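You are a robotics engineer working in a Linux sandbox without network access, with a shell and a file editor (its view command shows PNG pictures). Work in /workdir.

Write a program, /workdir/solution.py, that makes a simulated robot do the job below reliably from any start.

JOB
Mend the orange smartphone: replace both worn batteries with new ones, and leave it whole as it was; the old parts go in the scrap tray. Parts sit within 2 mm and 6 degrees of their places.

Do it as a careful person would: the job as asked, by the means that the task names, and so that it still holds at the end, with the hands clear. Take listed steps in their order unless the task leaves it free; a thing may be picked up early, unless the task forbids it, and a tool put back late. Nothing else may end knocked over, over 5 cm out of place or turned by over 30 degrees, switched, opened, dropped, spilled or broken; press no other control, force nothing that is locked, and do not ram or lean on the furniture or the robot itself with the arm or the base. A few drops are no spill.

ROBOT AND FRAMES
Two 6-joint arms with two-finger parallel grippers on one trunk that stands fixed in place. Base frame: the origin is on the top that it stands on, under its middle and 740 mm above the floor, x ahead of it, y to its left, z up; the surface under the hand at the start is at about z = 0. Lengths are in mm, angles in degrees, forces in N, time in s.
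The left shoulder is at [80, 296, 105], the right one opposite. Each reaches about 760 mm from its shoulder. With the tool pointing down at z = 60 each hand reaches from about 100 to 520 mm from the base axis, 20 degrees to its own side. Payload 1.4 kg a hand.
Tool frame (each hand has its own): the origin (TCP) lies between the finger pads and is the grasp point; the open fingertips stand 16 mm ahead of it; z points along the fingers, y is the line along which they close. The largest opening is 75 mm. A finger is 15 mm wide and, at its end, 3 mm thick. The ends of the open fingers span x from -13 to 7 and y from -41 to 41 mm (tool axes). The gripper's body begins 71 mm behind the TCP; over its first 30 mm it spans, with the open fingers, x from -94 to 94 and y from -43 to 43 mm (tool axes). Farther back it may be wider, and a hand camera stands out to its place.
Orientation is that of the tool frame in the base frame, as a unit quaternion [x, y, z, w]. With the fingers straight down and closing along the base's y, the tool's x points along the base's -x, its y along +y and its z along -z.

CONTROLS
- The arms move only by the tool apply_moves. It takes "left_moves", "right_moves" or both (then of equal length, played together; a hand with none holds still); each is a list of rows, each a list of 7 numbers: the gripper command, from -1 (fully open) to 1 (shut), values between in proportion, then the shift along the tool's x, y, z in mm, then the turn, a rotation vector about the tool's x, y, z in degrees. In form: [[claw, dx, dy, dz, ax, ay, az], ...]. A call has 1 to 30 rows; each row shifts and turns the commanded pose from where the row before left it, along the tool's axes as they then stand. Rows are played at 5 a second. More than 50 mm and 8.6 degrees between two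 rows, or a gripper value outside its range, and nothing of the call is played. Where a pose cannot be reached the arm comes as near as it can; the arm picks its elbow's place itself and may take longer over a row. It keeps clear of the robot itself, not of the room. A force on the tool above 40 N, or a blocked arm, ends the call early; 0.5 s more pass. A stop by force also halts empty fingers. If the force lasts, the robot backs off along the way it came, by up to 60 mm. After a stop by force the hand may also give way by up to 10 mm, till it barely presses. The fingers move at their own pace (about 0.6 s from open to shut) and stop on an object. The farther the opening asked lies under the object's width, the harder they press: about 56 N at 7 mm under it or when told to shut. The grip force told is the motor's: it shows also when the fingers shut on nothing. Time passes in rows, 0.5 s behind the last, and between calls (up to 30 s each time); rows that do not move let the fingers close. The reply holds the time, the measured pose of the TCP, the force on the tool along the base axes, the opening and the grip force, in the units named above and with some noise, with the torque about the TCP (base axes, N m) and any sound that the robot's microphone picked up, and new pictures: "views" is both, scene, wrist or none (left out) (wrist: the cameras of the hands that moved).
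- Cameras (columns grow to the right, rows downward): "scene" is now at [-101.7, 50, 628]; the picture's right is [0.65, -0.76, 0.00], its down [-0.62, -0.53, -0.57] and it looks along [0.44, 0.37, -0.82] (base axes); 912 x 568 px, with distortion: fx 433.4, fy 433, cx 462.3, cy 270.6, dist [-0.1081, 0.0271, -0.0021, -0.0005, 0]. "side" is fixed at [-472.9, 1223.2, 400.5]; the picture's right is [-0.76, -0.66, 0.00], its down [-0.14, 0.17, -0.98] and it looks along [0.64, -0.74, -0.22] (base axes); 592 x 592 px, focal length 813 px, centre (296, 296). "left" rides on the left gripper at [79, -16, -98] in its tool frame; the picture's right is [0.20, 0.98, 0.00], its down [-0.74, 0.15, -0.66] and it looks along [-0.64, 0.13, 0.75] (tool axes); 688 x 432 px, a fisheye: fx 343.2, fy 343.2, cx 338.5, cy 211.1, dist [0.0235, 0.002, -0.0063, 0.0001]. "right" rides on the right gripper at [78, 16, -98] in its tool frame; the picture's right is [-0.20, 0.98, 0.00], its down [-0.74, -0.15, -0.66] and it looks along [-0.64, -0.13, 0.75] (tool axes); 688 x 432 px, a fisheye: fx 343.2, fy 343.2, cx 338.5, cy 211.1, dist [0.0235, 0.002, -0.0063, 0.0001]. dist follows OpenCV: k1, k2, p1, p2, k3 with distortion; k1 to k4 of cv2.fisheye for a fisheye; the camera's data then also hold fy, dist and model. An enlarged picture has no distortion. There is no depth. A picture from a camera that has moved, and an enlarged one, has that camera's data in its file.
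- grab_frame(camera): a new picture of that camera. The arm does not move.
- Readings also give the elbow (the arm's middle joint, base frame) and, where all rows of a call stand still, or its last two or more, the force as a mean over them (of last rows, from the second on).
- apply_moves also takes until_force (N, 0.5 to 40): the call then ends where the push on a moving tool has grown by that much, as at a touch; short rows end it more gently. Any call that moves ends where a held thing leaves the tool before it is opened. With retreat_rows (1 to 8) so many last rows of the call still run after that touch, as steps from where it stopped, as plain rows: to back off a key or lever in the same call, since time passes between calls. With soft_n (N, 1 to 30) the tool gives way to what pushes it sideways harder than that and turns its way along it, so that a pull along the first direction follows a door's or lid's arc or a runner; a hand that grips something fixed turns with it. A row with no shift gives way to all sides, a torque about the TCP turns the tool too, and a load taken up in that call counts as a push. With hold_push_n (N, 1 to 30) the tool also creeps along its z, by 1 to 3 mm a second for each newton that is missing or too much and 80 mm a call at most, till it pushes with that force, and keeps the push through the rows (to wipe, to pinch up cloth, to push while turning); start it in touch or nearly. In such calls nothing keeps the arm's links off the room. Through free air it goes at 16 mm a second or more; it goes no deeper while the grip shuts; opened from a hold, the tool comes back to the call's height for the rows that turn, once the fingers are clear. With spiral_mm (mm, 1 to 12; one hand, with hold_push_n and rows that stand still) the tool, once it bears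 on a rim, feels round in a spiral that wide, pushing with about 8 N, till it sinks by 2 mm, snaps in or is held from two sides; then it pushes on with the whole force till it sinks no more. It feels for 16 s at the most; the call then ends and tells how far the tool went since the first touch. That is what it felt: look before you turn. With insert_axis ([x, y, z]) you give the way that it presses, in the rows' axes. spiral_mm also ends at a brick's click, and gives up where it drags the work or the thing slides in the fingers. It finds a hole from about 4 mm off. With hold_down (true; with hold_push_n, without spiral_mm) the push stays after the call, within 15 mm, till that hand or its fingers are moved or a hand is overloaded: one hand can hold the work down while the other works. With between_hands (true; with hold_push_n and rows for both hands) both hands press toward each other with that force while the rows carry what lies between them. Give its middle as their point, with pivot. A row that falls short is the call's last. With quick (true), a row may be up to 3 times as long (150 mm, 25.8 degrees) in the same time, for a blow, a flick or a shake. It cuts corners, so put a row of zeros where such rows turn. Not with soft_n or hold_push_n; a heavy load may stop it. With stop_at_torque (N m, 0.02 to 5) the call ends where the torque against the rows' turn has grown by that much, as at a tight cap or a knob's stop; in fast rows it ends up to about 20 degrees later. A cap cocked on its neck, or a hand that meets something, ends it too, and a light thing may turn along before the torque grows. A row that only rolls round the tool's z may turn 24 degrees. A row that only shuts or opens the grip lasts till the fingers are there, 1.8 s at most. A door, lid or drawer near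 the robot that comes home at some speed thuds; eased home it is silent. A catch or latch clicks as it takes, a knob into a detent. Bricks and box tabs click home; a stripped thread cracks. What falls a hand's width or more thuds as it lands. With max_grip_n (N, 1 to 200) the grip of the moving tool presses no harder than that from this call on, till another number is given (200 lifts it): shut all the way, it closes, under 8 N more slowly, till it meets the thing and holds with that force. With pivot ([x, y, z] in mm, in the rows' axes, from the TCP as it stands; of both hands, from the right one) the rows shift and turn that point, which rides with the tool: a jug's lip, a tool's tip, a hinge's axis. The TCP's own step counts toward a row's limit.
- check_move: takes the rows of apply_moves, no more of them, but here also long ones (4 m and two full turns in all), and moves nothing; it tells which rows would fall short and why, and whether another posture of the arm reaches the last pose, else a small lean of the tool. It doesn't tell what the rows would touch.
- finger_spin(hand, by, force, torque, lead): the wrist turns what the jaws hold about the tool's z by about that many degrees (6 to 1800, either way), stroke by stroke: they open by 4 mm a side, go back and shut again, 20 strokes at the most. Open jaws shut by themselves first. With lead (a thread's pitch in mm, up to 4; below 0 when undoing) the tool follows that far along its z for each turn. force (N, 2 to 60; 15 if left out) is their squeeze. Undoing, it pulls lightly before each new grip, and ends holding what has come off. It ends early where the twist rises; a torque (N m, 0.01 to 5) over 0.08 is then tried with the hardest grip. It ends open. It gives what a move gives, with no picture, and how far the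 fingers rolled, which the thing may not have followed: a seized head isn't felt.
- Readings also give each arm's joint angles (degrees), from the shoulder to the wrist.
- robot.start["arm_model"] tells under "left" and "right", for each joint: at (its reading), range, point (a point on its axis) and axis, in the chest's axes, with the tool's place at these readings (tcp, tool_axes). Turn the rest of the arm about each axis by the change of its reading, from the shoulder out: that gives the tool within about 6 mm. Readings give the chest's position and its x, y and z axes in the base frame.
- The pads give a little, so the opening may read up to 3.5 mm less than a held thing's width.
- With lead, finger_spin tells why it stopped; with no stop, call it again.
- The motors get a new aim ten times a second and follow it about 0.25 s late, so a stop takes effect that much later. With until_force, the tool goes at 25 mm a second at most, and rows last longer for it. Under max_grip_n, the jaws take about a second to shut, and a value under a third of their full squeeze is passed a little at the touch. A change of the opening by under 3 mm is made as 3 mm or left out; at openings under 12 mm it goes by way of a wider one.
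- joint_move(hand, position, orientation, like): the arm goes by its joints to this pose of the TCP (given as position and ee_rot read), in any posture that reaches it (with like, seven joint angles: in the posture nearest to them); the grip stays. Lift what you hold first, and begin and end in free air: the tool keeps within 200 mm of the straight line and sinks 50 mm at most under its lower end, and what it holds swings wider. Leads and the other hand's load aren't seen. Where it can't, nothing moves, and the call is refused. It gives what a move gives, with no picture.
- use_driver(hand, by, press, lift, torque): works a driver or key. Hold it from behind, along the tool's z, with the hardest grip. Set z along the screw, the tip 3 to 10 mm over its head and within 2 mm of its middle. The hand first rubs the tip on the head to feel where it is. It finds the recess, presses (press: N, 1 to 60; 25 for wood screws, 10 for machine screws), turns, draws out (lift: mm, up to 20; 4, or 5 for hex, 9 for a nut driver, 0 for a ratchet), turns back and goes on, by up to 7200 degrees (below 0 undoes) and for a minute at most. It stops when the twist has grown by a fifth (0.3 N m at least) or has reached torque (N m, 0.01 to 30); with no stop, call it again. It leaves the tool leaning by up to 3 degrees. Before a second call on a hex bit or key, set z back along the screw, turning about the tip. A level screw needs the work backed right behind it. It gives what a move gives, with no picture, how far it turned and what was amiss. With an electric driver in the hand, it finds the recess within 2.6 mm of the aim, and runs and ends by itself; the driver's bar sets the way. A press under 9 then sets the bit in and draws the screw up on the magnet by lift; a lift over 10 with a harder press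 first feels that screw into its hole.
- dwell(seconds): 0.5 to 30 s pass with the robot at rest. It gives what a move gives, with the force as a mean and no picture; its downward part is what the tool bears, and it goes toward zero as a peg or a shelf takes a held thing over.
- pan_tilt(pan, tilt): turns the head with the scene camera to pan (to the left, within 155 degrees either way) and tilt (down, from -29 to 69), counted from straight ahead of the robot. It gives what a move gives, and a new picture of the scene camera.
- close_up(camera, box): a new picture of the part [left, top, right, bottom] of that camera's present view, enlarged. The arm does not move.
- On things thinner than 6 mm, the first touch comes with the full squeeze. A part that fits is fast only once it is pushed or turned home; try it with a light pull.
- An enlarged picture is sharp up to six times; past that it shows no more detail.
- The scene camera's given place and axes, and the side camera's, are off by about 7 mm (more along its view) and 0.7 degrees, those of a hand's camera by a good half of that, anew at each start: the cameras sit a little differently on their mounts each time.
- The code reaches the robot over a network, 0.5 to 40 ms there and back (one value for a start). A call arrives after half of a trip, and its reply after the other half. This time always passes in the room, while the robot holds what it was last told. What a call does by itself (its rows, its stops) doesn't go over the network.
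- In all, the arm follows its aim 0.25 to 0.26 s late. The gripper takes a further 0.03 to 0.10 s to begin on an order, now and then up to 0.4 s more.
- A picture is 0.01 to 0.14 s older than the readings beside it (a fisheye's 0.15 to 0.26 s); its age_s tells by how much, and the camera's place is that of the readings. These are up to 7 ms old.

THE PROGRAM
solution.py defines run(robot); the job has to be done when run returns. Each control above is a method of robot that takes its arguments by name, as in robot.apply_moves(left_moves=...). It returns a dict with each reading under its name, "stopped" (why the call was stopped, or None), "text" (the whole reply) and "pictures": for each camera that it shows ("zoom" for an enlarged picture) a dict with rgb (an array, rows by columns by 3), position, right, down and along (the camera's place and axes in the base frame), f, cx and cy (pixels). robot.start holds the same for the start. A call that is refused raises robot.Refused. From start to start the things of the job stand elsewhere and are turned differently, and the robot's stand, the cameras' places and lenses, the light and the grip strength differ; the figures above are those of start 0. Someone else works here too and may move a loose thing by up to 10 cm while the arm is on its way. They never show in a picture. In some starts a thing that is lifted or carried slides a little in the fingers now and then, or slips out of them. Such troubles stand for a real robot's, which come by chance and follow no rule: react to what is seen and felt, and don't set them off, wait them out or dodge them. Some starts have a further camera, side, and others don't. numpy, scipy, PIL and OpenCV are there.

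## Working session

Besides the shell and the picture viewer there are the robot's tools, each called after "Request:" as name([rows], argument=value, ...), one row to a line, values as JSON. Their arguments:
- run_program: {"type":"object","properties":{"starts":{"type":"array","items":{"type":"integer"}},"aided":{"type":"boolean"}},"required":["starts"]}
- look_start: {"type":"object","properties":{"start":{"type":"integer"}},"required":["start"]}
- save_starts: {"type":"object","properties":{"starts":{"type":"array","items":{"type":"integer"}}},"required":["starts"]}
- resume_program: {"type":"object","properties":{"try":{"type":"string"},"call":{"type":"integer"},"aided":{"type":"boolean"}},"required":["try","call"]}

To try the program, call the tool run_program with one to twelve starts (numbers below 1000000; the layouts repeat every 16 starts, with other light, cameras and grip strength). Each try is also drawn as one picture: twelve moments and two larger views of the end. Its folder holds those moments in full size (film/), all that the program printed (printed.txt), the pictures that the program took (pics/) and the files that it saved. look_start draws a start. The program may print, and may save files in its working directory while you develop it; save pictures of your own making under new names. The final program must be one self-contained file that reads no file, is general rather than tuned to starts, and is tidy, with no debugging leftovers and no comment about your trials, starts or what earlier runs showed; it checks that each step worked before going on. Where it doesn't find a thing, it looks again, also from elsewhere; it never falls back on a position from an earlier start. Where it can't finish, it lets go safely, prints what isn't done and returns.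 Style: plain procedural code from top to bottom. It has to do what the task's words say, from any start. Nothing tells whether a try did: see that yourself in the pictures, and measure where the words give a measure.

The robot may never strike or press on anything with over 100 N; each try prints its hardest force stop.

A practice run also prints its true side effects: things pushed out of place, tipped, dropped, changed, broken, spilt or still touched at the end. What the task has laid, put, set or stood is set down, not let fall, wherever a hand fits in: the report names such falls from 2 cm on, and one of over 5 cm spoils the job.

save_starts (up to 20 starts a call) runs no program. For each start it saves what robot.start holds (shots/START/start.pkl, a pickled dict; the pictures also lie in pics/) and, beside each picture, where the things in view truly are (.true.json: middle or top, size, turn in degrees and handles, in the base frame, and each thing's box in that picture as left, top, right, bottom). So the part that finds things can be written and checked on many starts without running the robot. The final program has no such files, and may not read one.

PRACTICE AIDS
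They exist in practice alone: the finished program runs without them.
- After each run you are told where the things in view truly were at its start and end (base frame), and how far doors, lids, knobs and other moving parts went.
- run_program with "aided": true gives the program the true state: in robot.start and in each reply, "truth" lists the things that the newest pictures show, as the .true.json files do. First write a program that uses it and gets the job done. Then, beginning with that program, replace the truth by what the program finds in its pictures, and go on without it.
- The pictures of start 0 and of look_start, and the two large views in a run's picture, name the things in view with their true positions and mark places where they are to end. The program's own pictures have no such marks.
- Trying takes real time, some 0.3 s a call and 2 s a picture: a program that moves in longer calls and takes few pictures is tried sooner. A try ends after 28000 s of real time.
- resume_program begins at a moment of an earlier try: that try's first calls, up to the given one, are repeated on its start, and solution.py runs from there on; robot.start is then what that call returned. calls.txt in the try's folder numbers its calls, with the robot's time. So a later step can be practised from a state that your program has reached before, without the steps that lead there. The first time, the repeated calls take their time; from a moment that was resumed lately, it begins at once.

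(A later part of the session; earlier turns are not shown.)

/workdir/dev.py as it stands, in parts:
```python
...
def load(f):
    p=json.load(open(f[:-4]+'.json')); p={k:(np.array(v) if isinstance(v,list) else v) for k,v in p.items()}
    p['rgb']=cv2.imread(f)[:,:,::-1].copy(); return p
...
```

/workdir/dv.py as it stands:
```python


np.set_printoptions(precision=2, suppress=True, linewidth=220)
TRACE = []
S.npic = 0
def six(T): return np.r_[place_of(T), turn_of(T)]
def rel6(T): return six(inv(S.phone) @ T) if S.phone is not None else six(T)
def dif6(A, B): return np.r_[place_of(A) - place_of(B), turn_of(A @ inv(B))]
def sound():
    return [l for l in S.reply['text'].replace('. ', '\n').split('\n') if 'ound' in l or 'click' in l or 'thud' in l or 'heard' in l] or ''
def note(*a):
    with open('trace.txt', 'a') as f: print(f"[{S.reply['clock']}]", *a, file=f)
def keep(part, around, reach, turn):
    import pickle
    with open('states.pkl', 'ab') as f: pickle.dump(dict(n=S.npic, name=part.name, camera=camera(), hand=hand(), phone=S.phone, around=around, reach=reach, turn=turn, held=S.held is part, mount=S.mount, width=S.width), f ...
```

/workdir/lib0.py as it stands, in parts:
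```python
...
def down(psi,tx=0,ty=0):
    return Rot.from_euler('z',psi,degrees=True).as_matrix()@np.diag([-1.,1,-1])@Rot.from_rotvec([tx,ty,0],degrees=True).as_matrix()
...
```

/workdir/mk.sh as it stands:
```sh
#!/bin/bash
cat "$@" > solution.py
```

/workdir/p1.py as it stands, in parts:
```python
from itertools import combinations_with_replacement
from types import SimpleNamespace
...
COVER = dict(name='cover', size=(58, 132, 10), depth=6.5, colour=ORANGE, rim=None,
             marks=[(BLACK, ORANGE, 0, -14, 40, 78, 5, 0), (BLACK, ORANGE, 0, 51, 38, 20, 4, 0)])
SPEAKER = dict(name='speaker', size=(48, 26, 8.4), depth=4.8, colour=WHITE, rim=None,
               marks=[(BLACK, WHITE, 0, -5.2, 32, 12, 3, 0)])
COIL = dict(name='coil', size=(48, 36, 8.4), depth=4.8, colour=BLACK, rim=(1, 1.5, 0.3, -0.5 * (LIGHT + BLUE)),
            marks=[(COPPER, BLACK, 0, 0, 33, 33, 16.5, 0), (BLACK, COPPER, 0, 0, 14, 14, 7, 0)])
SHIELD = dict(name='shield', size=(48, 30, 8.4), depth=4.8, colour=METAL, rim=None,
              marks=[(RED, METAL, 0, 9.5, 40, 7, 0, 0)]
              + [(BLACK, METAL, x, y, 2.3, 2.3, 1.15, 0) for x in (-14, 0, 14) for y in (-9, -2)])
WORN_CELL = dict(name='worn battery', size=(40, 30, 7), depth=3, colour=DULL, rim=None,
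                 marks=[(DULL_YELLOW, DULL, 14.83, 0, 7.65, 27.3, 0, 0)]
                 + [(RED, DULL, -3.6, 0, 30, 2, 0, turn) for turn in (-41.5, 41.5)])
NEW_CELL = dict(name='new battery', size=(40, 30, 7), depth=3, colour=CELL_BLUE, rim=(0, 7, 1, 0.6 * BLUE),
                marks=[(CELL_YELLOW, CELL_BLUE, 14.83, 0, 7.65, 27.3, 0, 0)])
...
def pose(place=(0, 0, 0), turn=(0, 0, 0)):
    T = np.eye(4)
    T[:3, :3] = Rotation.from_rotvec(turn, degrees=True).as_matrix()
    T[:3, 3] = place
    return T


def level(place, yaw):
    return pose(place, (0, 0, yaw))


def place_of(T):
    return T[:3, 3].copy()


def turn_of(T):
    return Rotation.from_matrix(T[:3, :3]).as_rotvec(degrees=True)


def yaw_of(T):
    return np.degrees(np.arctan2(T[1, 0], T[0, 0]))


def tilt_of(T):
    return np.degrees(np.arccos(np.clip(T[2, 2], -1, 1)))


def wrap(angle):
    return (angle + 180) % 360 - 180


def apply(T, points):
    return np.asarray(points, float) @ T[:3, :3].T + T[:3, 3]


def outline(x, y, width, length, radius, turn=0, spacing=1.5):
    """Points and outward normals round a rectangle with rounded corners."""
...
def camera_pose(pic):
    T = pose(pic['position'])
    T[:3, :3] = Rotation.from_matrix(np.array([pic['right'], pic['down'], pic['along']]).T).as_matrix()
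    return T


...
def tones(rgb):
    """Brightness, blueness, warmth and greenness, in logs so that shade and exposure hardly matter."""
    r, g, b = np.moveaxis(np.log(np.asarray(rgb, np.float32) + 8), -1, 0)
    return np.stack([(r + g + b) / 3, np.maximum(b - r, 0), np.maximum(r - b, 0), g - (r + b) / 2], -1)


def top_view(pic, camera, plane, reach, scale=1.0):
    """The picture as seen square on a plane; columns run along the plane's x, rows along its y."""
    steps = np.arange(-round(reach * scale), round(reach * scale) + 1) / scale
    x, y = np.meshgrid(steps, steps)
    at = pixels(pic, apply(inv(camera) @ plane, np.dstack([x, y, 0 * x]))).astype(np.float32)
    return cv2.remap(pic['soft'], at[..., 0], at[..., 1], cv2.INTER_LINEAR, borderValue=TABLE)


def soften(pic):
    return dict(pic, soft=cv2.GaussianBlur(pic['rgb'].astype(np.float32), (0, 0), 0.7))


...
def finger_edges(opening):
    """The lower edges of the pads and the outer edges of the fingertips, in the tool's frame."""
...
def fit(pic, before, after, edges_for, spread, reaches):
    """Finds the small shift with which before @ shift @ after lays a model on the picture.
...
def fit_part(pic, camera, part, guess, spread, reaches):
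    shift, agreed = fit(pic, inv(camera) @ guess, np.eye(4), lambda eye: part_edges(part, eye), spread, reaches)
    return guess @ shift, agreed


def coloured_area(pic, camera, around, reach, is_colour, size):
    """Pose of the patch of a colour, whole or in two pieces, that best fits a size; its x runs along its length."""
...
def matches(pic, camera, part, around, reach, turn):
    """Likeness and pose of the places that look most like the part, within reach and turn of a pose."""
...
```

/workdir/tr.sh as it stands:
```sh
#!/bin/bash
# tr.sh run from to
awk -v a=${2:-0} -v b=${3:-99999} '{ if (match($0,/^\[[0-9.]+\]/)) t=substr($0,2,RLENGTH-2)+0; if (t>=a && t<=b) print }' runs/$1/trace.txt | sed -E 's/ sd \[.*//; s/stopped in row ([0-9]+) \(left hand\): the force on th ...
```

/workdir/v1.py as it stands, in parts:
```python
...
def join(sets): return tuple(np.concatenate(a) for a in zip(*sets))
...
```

View /workdir/tmp/a.png

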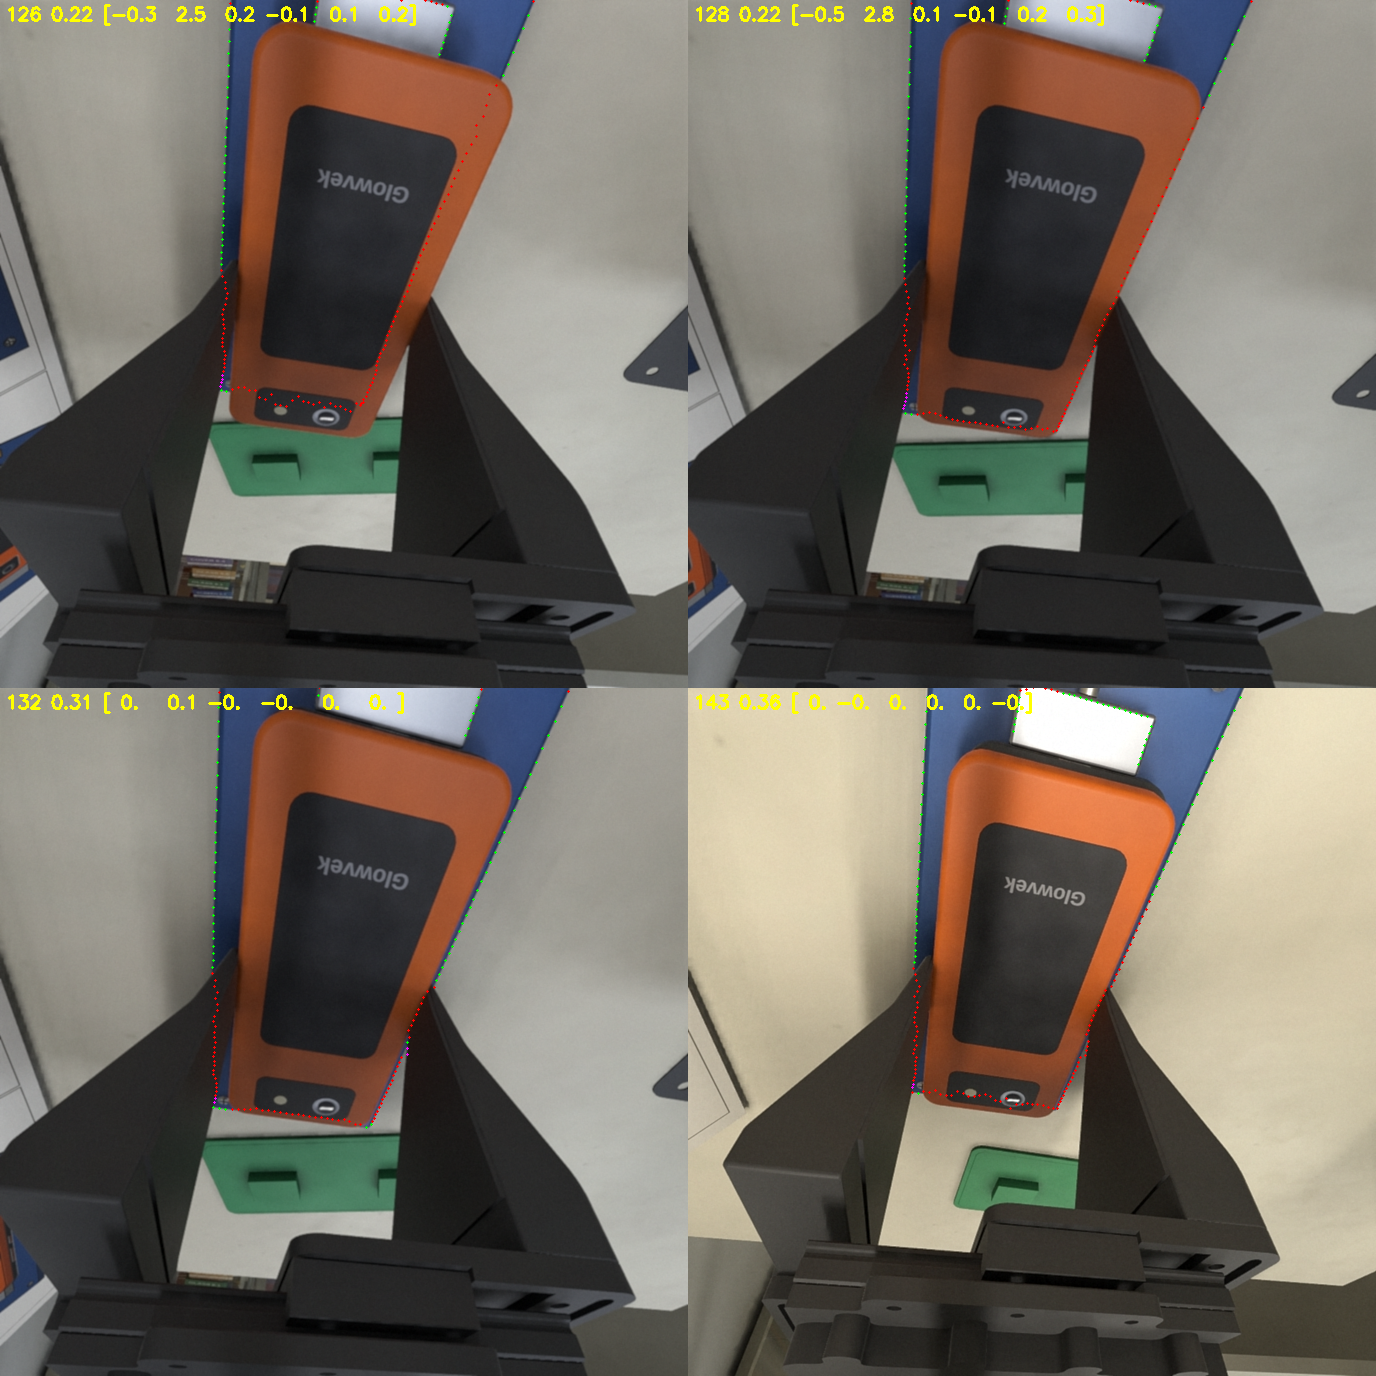

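```bash
cd /workdir && cat > p2.py <<'E'


# ---------------------------------------------------------------- the arm

# The hand's frame lies between the fingertips, z up, x along the closing line; the camera looks along its y.
TIP = pose((0.75, 0, 16), np.array([180, -180, 0]) / np.sqrt(2))
NEAR_VIEW, WIDE_VIEW = [180, 0, 500, 320], [128, 0, 560, 432]
CARRY, MOST_ROLL = 48, 114
S = SimpleNamespace(offset=np.zeros(3), slant=np.eye(3), opening=75, held=None, phone=None, heard=[])


class Setback(Exception):
    """A step did not work."""


def remember(reply):
    """Takes in a reply's readings and sounds, and notices when the held part is gone."""
    S.read = pose(reply['left_position'], Rotation.from_quat(reply['left_ee_rot']).as_rotvec(degrees=True)) @ TIP
    S.width = reply['left_gripper_width']
    S.reply = reply
    S.heard += [sound for line in reply['text'].splitlines() if line.startswith('heard') for sound in ('snap', 'pop') if sound in line]
    if S.held and S.width < S.held.size[0] - 6:
        note('SLIP', reply['text'], rel6(hand()))  # DEV
        part, S.held = S.held, None
        part.at = hand() @ S.grip
        part.at[2, 3] = 34 if over_phone(part.at) else part.size[2] + 3
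        raise Setback(f'the {part.name} has slipped out')


def polar(place):
    """Distance and direction of a place from the arm's upright axis."""
    x, y = place[:2] - S.axis
    return np.hypot(x, y), np.degrees(np.arctan2(y, x))


def from_polar(radius, direction, height):
    return np.r_[S.axis + apply(level((0, 0, 0), direction), (radius, 0, 0))[:2], height]


def over_phone(T):
    return S.phone is not None and (abs(place_of(inv(S.phone) @ T)[:2]) < (45, 85)).all()


def slant_at(T):
    """The error of the read orientation, which turns with the arm."""
    swing = level((0, 0, 0), polar(place_of(T))[1])[:3, :3]
    return swing @ S.slant @ swing.T


def hand():
    """Where the hand truly is: the reading, put right by what the camera last showed."""
    T = pose(place_of(S.read) + S.offset)
    T[:3, :3] = slant_at(S.read) @ S.read[:3, :3]
    return T


def as_read(T):
    read = pose(place_of(T) - S.offset)
    read[:3, :3] = slant_at(read).T @ T[:3, :3]
    return read


def correct_hand(T):
    swing = level((0, 0, 0), polar(place_of(S.read))[1])[:3, :3]
    S.offset = place_of(T) - place_of(S.read)
    S.slant = swing.T @ T[:3, :3] @ S.read[:3, :3].T @ swing


def shifted(T, by):
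    return pose(by) @ T


def follow(path, **options):
    """Plays one row for each hand pose of the path, and tells why it was stopped, if it was."""
    tools = [S.read @ inv(TIP)] + [as_read(T) @ inv(TIP) for T in path]
    steps = [inv(a) @ b for a, b in zip(tools, tools[1:])]
    rows = [[float(v) for v in (1 - S.opening / 37.5, *place_of(step), *turn_of(step))] for step in steps]
    for first in range(0, len(rows), 30):
        remember(S.robot.apply_moves(left_moves=rows[first:first + 30], **options))
        note('move', len(rows), options, S.reply['stopped'], 'F', S.reply['left_wrist_force'], 'w', S.width, 'hand', rel6(hand()), 'err', dif6(hand(), path[-1]), sound())  # DEV
        if S.reply['stopped']:
            break
    return S.reply['stopped']


def set_fingers(opening):
    S.opening = min(opening, 75)
    follow([hand()], max_grip_n=22)


def line(start, goal, stride):
    turn = turn_of(inv(start) @ goal)
    shift = place_of(goal) - place_of(start)
    count = int(max(norm(shift) / stride, norm(turn) / 6)) + 1
    return [shifted(start, shift * i / count) @ pose(turn=turn * i / count) for i in range(1, count + 1)]


def move_up(by, stride, **options):
    return follow(line(hand(), shifted(hand(), (0, 0, by)), stride), **options)


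def rise(height=CARRY):
    for _ in range(3):
        if hand()[2, 3] < height - 4:
            move_up(height - hand()[2, 3], 8)


def hop(goal, straight):
    """Comes down on a goal afresh and always by the same way, since the joints stick in small moves."""
    start = hand()
    aside = (place_of(start) - place_of(goal)) * [1, 1, 0]
    if norm(aside) < 1.5:
        goal = shifted(goal, 0.35 * aside)
    above = shifted(goal, (0, 0, straight))
    clear = shifted(start, (0, 0, max(above[2, 3] + 4 - start[2, 3], 0)))
    top = shifted(above, apply(level((0, 0, 8), polar(place_of(goal))[1]), (0, -3, 0)))
    way = line(start, clear, 5) + line(clear, top, 5) + line(top, above, 4.6) + line(above, shifted(goal, (0, 0, -2)), 4.6)
    follow(way + [goal], until_force=8)


def within_reach(T):
    """Leans a hand pose outward where the wrist could not bend far enough to point straight down."""
    radius, direction = polar(place_of(T))
    for lean in np.arange(0, 40, 1.0):
        wrist = np.array([radius - 18, T[2, 3] - 105]) + 256 * np.array([-np.sin(np.radians(lean)), np.cos(np.radians(lean))])
        span = norm(wrist)
        bend = np.arccos(np.clip((span ** 2 + 252 ** 2 - 264 ** 2) / (2 * span * 252), -1, 1))
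        if np.degrees(np.arctan2(wrist[1], wrist[0]) - bend) - lean < 5:
            break
    leaning = pose(turn=apply(level((0, 0, 0), direction), (0, -lean, 0))) @ T
    leaning[:3, 3] = T[:3, 3]
    return leaning


def roll_of(T):
    """The angle of the last wrist joint for a hand pose."""
    return wrap(yaw_of(T) + 90 - polar(place_of(T))[1])


def swing(goal):
    """Moves the hand on an arc about the arm's axis, so that it stays within its reach and its roll."""
    start = hand()
    a, b = (np.array([*polar(place_of(T)), T[2, 3], roll_of(T)]) for T in (start, goal))
    count = int(max(abs(b - a) / [25, min(1400 / max(a[0], b[0]), 6), 25, 12])) + 1
    corners = [start]
    for i in range(1, count):
        radius, direction, height, roll = a + (b - a) * i / count
        corners.append(within_reach(level(from_polar(radius, direction, height), roll + direction - 90)))
    corners.append(goal)
    if follow([T for here, there in zip(corners, corners[1:]) for T in line(here, there, 40)]):
        raise Setback('the arm was stopped on its way')


def look(box=NEAR_VIEW):
    """Takes a picture with the hand's camera, once the arm has come to rest."""
    remember(S.robot.dwell(seconds=0.5))
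    S.pic = soften(S.robot.close_up(camera='left', box=box)['pictures']['zoom'])
    S.npic += 1  # DEV


def camera():
    return hand() @ S.mount


def see_plate():
    """Puts the hand's pose right from the clamp plate in the last picture."""
    best, most = None, 0.18
    for along in (0, -7, 7):
        guess = shifted(hand(), (0, along, 0))
        shift, agreed = fit(S.pic, inv(S.mount), inv(guess) @ S.phone, plate_edges, (2, 2, 2, 0.4, 0.4, 0.4), (20, 8, 4))
        if agreed > most:
            best, most = guess @ inv(shift), agreed + 0.02
    note('plate pic', S.npic, round(most, 2), 'jump', None if best is None else dif6(best, hand()))  # DEV
    if best is not None:
        correct_hand(best)
    return best is not None
E
cat > p3.py <<'E'


# ---------------------------------------------------------------- finding things

def overview():
    pic = soften(S.robot.grab_frame(camera='scene')['pictures']['scene'])
    return pic, camera_pose(pic)


def bare_table(pic, eye):
    """Where the table round the arm shows bare and is not hidden by it, at one pixel to the millimetre."""
    view = tones(top_view(pic, eye, pose((*S.axis, 0)), 400))
    usual = np.median(view[150:400, 400:600], (0, 1))
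    bare = (abs(view - usual) < (0.45, 0.12, 0.15, 0.1)).all(2).astype(np.uint8)
    joints = np.array([(*S.axis, 0), (*S.axis, 105), S.reply['left_elbow'], apply(hand(), (0, 0, 256)), place_of(hand())])
    grown = eye[2, 3] / (eye[2, 3] - joints[:, 2:])
    cast = ((place_of(eye) + (joints - place_of(eye)) * grown)[:, :2] - S.axis + 400).astype(int)
    for a, b, scale in zip(cast, cast[1:], (grown[:-1, 0] + grown[1:, 0]) / 2):
        cv2.line(bare, a, b, 0, int(80 * scale))
    return cv2.circle(bare, (400 - S.axis).astype(int), 75, 0, -1)


def get_ready(robot):
    """Swings the arm aside and finds from the fingers how the camera sits on the hand."""
    S.robot = robot
    remember(robot.start)
    S.axis = np.array(robot.start['arm_model']['left']['point'][0][:2]) + robot.start['chest position'][:2]
    S.mount = inv(S.read) @ camera_pose(robot.start['pictures']['left'])
    swing(level(from_polar(230, polar(place_of(hand()))[1], 110), yaw_of(hand())))
    S.bare = bare_table(*overview())
    eye = pose(place_of(S.mount))
    best, most = None, 0.6
    for direction in (80, 95, 110):
        swing(level(from_polar(230, direction, 110), direction))
        look()
        shift, agreed = fit(S.pic, inv(S.mount) @ eye, inv(eye) @ inv(TIP), lambda _: finger_edges(S.width),
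                            (4, 4, 4, 0.3, 0.3, 0.3), (48, 24, 12, 6, 3))
        note('mount', six(shift), agreed)  # DEV
        if agreed > most:
            best, most = shift, agreed
        if most > 0.95:
            break
    if best is None:
        raise Setback('the camera does not show the fingers')
    S.mount = eye @ inv(best) @ inv(eye) @ S.mount


def seat_of(part):
    return S.phone @ pose(part.seat)


def glance(part):
    look(WIDE_VIEW if part.size[1] > 100 else NEAR_VIEW)
    if over_phone(hand()):
        see_plate()


def guesses(part, around, reach, turn):
    yield around
    yield from (where for _, where in matches(S.pic, camera(), part, around, reach, turn))


def recognise(part, around, reach, turn):
    """Sets the part's pose from the last picture, if it shows there within reach and turn of a pose."""
    keep(part, around, reach, turn)  # DEV
    best, most = None, 0.55
    spread = (4, 4, 6, 2, 0.4, 0.6) if part is S.held else (4, 4, 6, 1.5, 1, 3)
    twins = [other.at for other in S.parts if other is not part and other.name == part.name and other.at is not None]
    for guess in guesses(part, around, reach, turn):
        where, agreed = fit_part(S.pic, camera(), part, guess, spread, (14, 7, 3))
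        note('  part', part.name, 'pic', S.npic, 'prior' if guess is around else 'match', 'agreed', round(agreed, 2), rel6(where), 'in hand', six(inv(hand()) @ where))  # DEV
        if agreed > most and all(norm(place_of(where) - place_of(twin)) > 15 for twin in twins):
            best, most = where, agreed
        if most > 0.85:
            break
    if best is not None:
        part.at = best
    return best is not None


def levelled(T):
    return level(place_of(T), yaw_of(T))


def hover_over(T, height):
    """The hand pose above a part's pose, turned half round if the wrist cannot roll that far."""
    above = level((*place_of(T)[:2], height), yaw_of(T))
    return above if abs(roll_of(above)) < MOST_ROLL else above @ pose(turn=(0, 0, 180))


def see_again(part):
    """Goes over the part's last known place and looks for it there."""
    rise()
    swing(hover_over(part.at, max(CARRY, part.at[2, 3] + 25)))
    glance(part)
    return recognise(part, levelled(part.at), 28, 12)


def search(part):
    """Looks for the part from higher up, round its last known place first and then all over the table."""
    radius, direction = polar(place_of(part.at))
    near = [(np.clip(radius - 45 + out, 185, 330), np.clip(direction + side, -75, 130))
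            for out, side in ((0, 0), (-60, 0), (0, -20), (0, 20))]
    everywhere = [(190, d) for d in range(-72, 121, 32)] + [(320, d) for d in range(110, -71, -20)]
    rise(100)
    set_fingers(75)
    for radius, direction in near + everywhere:
        swing(within_reach(level(from_polar(radius, direction, 130), direction - 90)))
        look(WIDE_VIEW)
        for height in (part.size[2] + 3, 34):
            if recognise(part, pose(from_polar(radius + 55, direction, height)), 130, 180):
                return
    raise Setback(f'the {part.name} was not found')


def find(part):
    for _ in range(3):
        if see_again(part):
            return
        note('LOST', part.name)  # DEV
        search(part)
    raise Setback(f'the {part.name} was not found')


def find_phone(cover):
    """Finds the cover from afar and from near by, and takes the phone's frame from it."""
    pic, eye = overview()
    S.bare |= bare_table(pic, eye)
    cv2.imwrite('bare.png', S.bare[::-1] * 255)  # DEV
    ahead = pose((330, 330, 34))
    likeness, cover.at = (matches(pic, eye, cover, ahead, 180, 12) + [(0, ahead)])[0]
    find(cover)
    S.phone = level((*place_of(cover.at)[:2], 0), yaw_of(cover.at))
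    correct_hand(seat_of(cover) @ inv(cover.at) @ hand())
    if not see_plate():
        raise Setback('the clamp under the phone was not found')


def find_area(is_colour, size, height, name):
    """Finds a coloured thing with the head's camera, moving the arm out of the way if need be."""
    for direction in (None, -60, 100):
        if direction is not None:
            rise(100)
            swing(level(from_polar(220, direction, 100), direction))
            remember(S.robot.dwell(seconds=0.5))
        found = coloured_area(*overview(), pose((300, 350, height)), 350, is_colour, size)
        if found is not None:
            return found
    raise Setback(f'the {name} was not found')


def find_tray():
    S.tray = find_area(is_red, (135, 110), 15, 'scrap tray')


# ---------------------------------------------------------------- handling parts

def see_lying(part):
    glance(part)
    if not recognise(part, levelled(part.at), 14, 0):
        raise Setback(f'the {part.name} is not where it was')


def see_held(part):
    glance(part)
    if not recognise(part, hand() @ S.grip, 12, 6):
        raise Setback(f'the {part.name} does not show in the hand')
    S.grip = inv(hand()) @ part.at


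def steer(see, goal, within, straight=0):
    """Moves and looks by turns until the hand is at its goal."""
    for step in range(8):
        hop(goal(), straight)
        see()
        miss = inv(goal()) @ hand()
        note(' steer', step, six(miss))  # DEV
        if (abs(place_of(miss)) < np.array(within) * (1 + step / 8)).all() and norm(turn_of(miss)) < 1.2 + step / 4:
            return
    raise Setback('the hand does not come to its goal')


def take(part):
    """Grips a part that has just been seen, and lifts it."""
    turned = 180 * (abs(wrap(yaw_of(hand()) - yaw_of(part.at))) > 90)
    gap = part.gap if over_phone(part.at) else 12
    hold = level((0, part.hold, -part.depth), turned)
    set_fingers(part.size[0] + gap)
    steer(lambda: see_lying(part), lambda: part.at @ hold @ pose((0, 0, part.depth + 4)), (0.3 * gap, 3, 2.5))
    steer(lambda: see_lying(part), lambda: part.at @ hold, (1.5, 2, 0.7), part.depth + 2)
    S.grip = inv(hand()) @ part.at
    set_fingers(0)
    if abs(S.width + 0.5 - part.size[0]) > 1.7:
        set_fingers(part.size[0] + gap)
        raise Setback(f'the grip on the {part.name} is not right')
    S.held = part
    note('GRIPPED', part.name, rel6(part.at), 'seat', part.seat, 'grip', six(S.grip), S.width)  # DEV
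    move_up(16, 2)
    rise()
    see_held(part)


def carry(goal):
    """Brings the held part over a pose."""
    rise()
    above = goal @ inv(S.grip)
    above[2, 3] = CARRY
    swing(above)


def let_go(gap):
    part, S.held = S.held, None
    part.at = hand() @ S.grip
    set_fingers(part.size[0] + gap)
    move_up(14, 3)


def lower():
    """Goes down until the hand bears on something."""
    for _ in range(8):
        before = hand()[2, 3]
        if move_up(-18, 1.5, until_force=4) and before - hand()[2, 3] < 1:
            return


def set_down(part, goal):
    """Lowers the held part until it rests, and lets go."""
    follow(line(hand(), shifted(goal @ inv(S.grip), (0, 0, 14)), 6), until_force=8)
    lower()
    note('DOWN', part.name, 'height', (hand() @ S.grip)[2, 3] - goal[2, 3], 'at', place_of(goal))  # DEV
    if (hand() @ S.grip)[2, 3] > goal[2, 3] + 12:
        raise Setback(f'something is in the way of the {part.name}')
    let_go(12)
    see_lying(part)


def free_spot(part):
    """A bare place on the table near the phone, with room for the part and the fingers."""
    rim = outline(0, 0, part.size[0] + 16, part.size[1], 0, spacing=5)[0]
    free = cv2.distanceTransform(S.bare, cv2.DIST_L2, 5)
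    best, least = None, np.inf
    for radius in range(185, 310, 10):
        for direction in range(-80, 120, 3):
            spot = level(from_polar(radius, direction, part.size[2]), direction)
            points = apply(spot, np.vstack([rim, rim / 2]))
            column, row = np.round(points[:, :2] - S.axis + 400).astype(int).T
            room = free[row, column].min() - 8
            for other in S.parts:
                if other is not part and other.at is not None:
                    outside = abs(apply(inv(other.at), points)[:, :2]) - np.array(other.size[:2]) / 2 - (8, 0)
                    room = min(room, norm(np.maximum(outside, 0), axis=1).min())
            cost = norm(place_of(spot) - place_of(S.phone)) - 15 * min(room, 22)
            if room > 8 and cost < least:
                best, least = spot, cost
    if best is None:
        raise Setback(f'there is no room for the {part.name}')
    return best


def park(part):
    """Lays the held part on the table; a spot that it finds taken is not tried again."""
    spot = free_spot(part)
    carry(spot)
    try:
        set_down(part, spot)
    finally:
        if S.held:
            cv2.circle(S.bare, (place_of(spot)[:2] - S.axis + 400).astype(int), 30, 0, -1)


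def in_tray(part):
    inside = inv(S.tray) @ part.at
    return (abs(place_of(inside)[:2]) < (50, 35)).all() and part.at[2, 3] < 24


def scrap(part):
    """Lays the held battery in its half of the tray."""
    for _ in range(3):
        tray = S.tray
        spot = level((*apply(tray, (25 * np.sign(part.seat[1]), 0, 0))[:2], 4 + part.size[2]), yaw_of(tray) - 90)
        carry(spot)
        look(WIDE_VIEW)
        seen = coloured_area(S.pic, camera(), pose((*place_of(tray)[:2], 20)), 170, is_red, (130, 100))
        note('tray', None if seen is None else dif6(seen, tray))  # DEV
        if seen is None:
            find_tray()
            continue
        S.tray = seen
        if norm((place_of(seen) - place_of(tray))[:2]) < 10:
            set_down(part, spot)
            break
    if S.held or not in_tray(part):
        raise Setback(f'the {part.name} is not in the tray')


def near_seat(part, aside, above):
    miss = inv(seat_of(part)) @ part.at
    note('MISS', part.name, six(miss))  # DEV
    return abs(miss[:2, 3]).max() < aside and miss[2, 3] < above and norm(turn_of(miss)) < 5


def snapped():
    return S.heard[-1:] == ['snap']


def push_home():
    """Pushes down, harder each time, until a snap has been heard."""
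    for force in (18, 25, 32):
        if not snapped():
            move_up(-44, 1.5, until_force=force)


def insert(part):
    """Lowers the held part between its guides and pushes it home."""
    seat = seat_of(part)
    if abs(roll_of(seat @ inv(S.grip))) > MOST_ROLL or tilt_of(S.grip) > 12:
        raise Setback(f'the {part.name} sits badly in the hand')
    carry(seat)
    see_held(part)
    S.heard.clear()
    for _ in range(6):
        steer(lambda: see_held(part), lambda: shifted(seat, (0, 0, 6)) @ inv(S.grip), (1, 1, 1.5))
        hop(shifted(seat, (0, 0, -1)) @ inv(S.grip), 6)
        see_held(part)
        if snapped() or near_seat(part, 1.2, 2.4):
            break
        move_up(8, 4)
    else:
        raise Setback(f'the {part.name} does not go in')
    if part.snaps:
        push_home()
    let_go(part.gap)
    see_lying(part)
    if part.snaps and not snapped() and near_seat(part, 1.5, 2.4):
        set_fingers(0)
        steer(lambda: glance(part), lambda: seat @ pose((0, 0, 6)), (2, 2, 2))
        push_home()
        move_up(14, 4)
        set_fingers(part.size[0] + part.gap)
        see_lying(part)
    if not near_seat(part, 2, 1.3) or (part.snaps and not snapped()):
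        raise Setback(f'the {part.name} is not home')


# ---------------------------------------------------------------- the job

def move_part(part, step):
    """Takes a part and does a step with it, beginning afresh after a setback."""
    for tries_left in range(6, -1, -1):
        try:
            if S.held:
                park(part)
            if S.opening == 0:
                rise()
                set_fingers(75)
            find(part)
            if step is not scrap or not in_tray(part):
                take(part)
                step(part)
            return
        except Setback as trouble:
            note('SETBACK', trouble)  # DEV
            if not tries_left:
                raise


def withdraw():
    """Puts down what the hand still holds and lifts it clear."""
    for action in (park, lambda part: (lower(), let_go(12))):
        with suppress(Setback):
            if S.held:
                action(S.held)
    rise(100)


def new_part(kind, y, z, gap, hold=0):
    return SimpleNamespace(**kind, seat=(0, y, z), gap=gap, hold=hold, snaps=z > 30, at=None)


def run(robot):
    cover = new_part(COVER, 0, 34, 12, -12)
    bridges = [new_part(SPEAKER, -47, 30.6, 8), new_part(COIL, -11, 30.6, 8), new_part(SHIELD, 27, 30.6, 8)]
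    worn = [new_part(WORN_CELL, -26, 29, 5, 4), new_part(WORN_CELL, 7, 29, 5)]
    new = [new_part(NEW_CELL, -26, 29, 5, 4), new_part(NEW_CELL, 7, 29, 5)]
    S.parts = [cover] + bridges + worn + new
    steps = ([(part, park) for part in [cover] + bridges] + [(part, scrap) for part in worn]
             + [(part, insert) for part in new + bridges[::-1] + [cover]])
    try:
        get_ready(robot)
        find_tray()
        find_phone(cover)
        for part in [cover] + bridges + worn:
            part.at = seat_of(part)
        while steps:
            part, step = steps[0]
            if part.at is None:
                mat = find_area(is_green, (160, 90), 10, 'mat')
                for cell, side in zip(new, (-40, 40)):
                    cell.at = mat @ pose((side, 0, 7))
            move_part(part, step)
            steps.pop(0)
    except (Setback, robot.Refused) as trouble:
        print(f'Stopped: {trouble}. Not done:', ', '.join(f'{step.__name__} the {part.name}' for part, step in steps))
    withdraw()
E
sed -i 's/^from itertools import/from contextlib import suppress\nfrom itertools import/' p1.py
./mk.sh p1.py p2.py dv.py p3.py && python -c "import solution"; python - <<'E'
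import pickle,glob
s=pickle.load(open(glob.glob('/workdir/shots/*/start.pkl')[0],'rb')); print(s.keys()); print(s['text'][:300])
E
cat > sm.sh <<'E'
#!/bin/bash
# summary of runs: sm.sh 020
for d in runs/$1_start*; do r=$(basename $d); echo "== $r: snaps $(grep -c "^\[.*move.*heard.*snap" $d/trace.txt) pops $(grep -c "^\[.*move.*heard.*pop" $d/trace.txt) pics $(grep -o 'pic [0-9]*' $d/trace.txt | tail -1) inserts $(grep -c 'MISS' $d/trace.txt)"; ./tr.sh $r | grep "SETBACK\|LOST\|SLIP" | cut -c1-120; done
E
chmod +x sm.sh
```

```text
dict_keys(['stopped', 'text', 'clock', 'left_position', 'left_ee_rot', 'left_wrist_force', 'left_ft_torque', 'left_gripper_width', 'left_grip_force', 'left_joint angles', 'left_elbow', 'right_position', 'right_ee_rot', 'right_wrist_force', 'right_ft_torque', 'right_gripper_width', 'right_grip_force', 'right_joint angles', 'right_elbow', 'chest position', 'chest axes', 'head pan, tilt', 'pictures', 'arm_model'])
clock: 0.0
left_position: [397.2, 297.1, 123.4]
left_ee_rot: [0.0, 1.0, -0.002, -0.006]
left_wrist_force: [0.5, -0.4, 0.2]
left_ft_torque: [-0.02, 0.0, 0.02]
left_gripper_width: 74.9
left_grip_force: 0.1
left_joint angles: [0.4, 25.3, 0.0, 74.1, 81.4, 89.8, 0.4]
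left_elbow: [193.0, 299.0, 343.8]
rig
```

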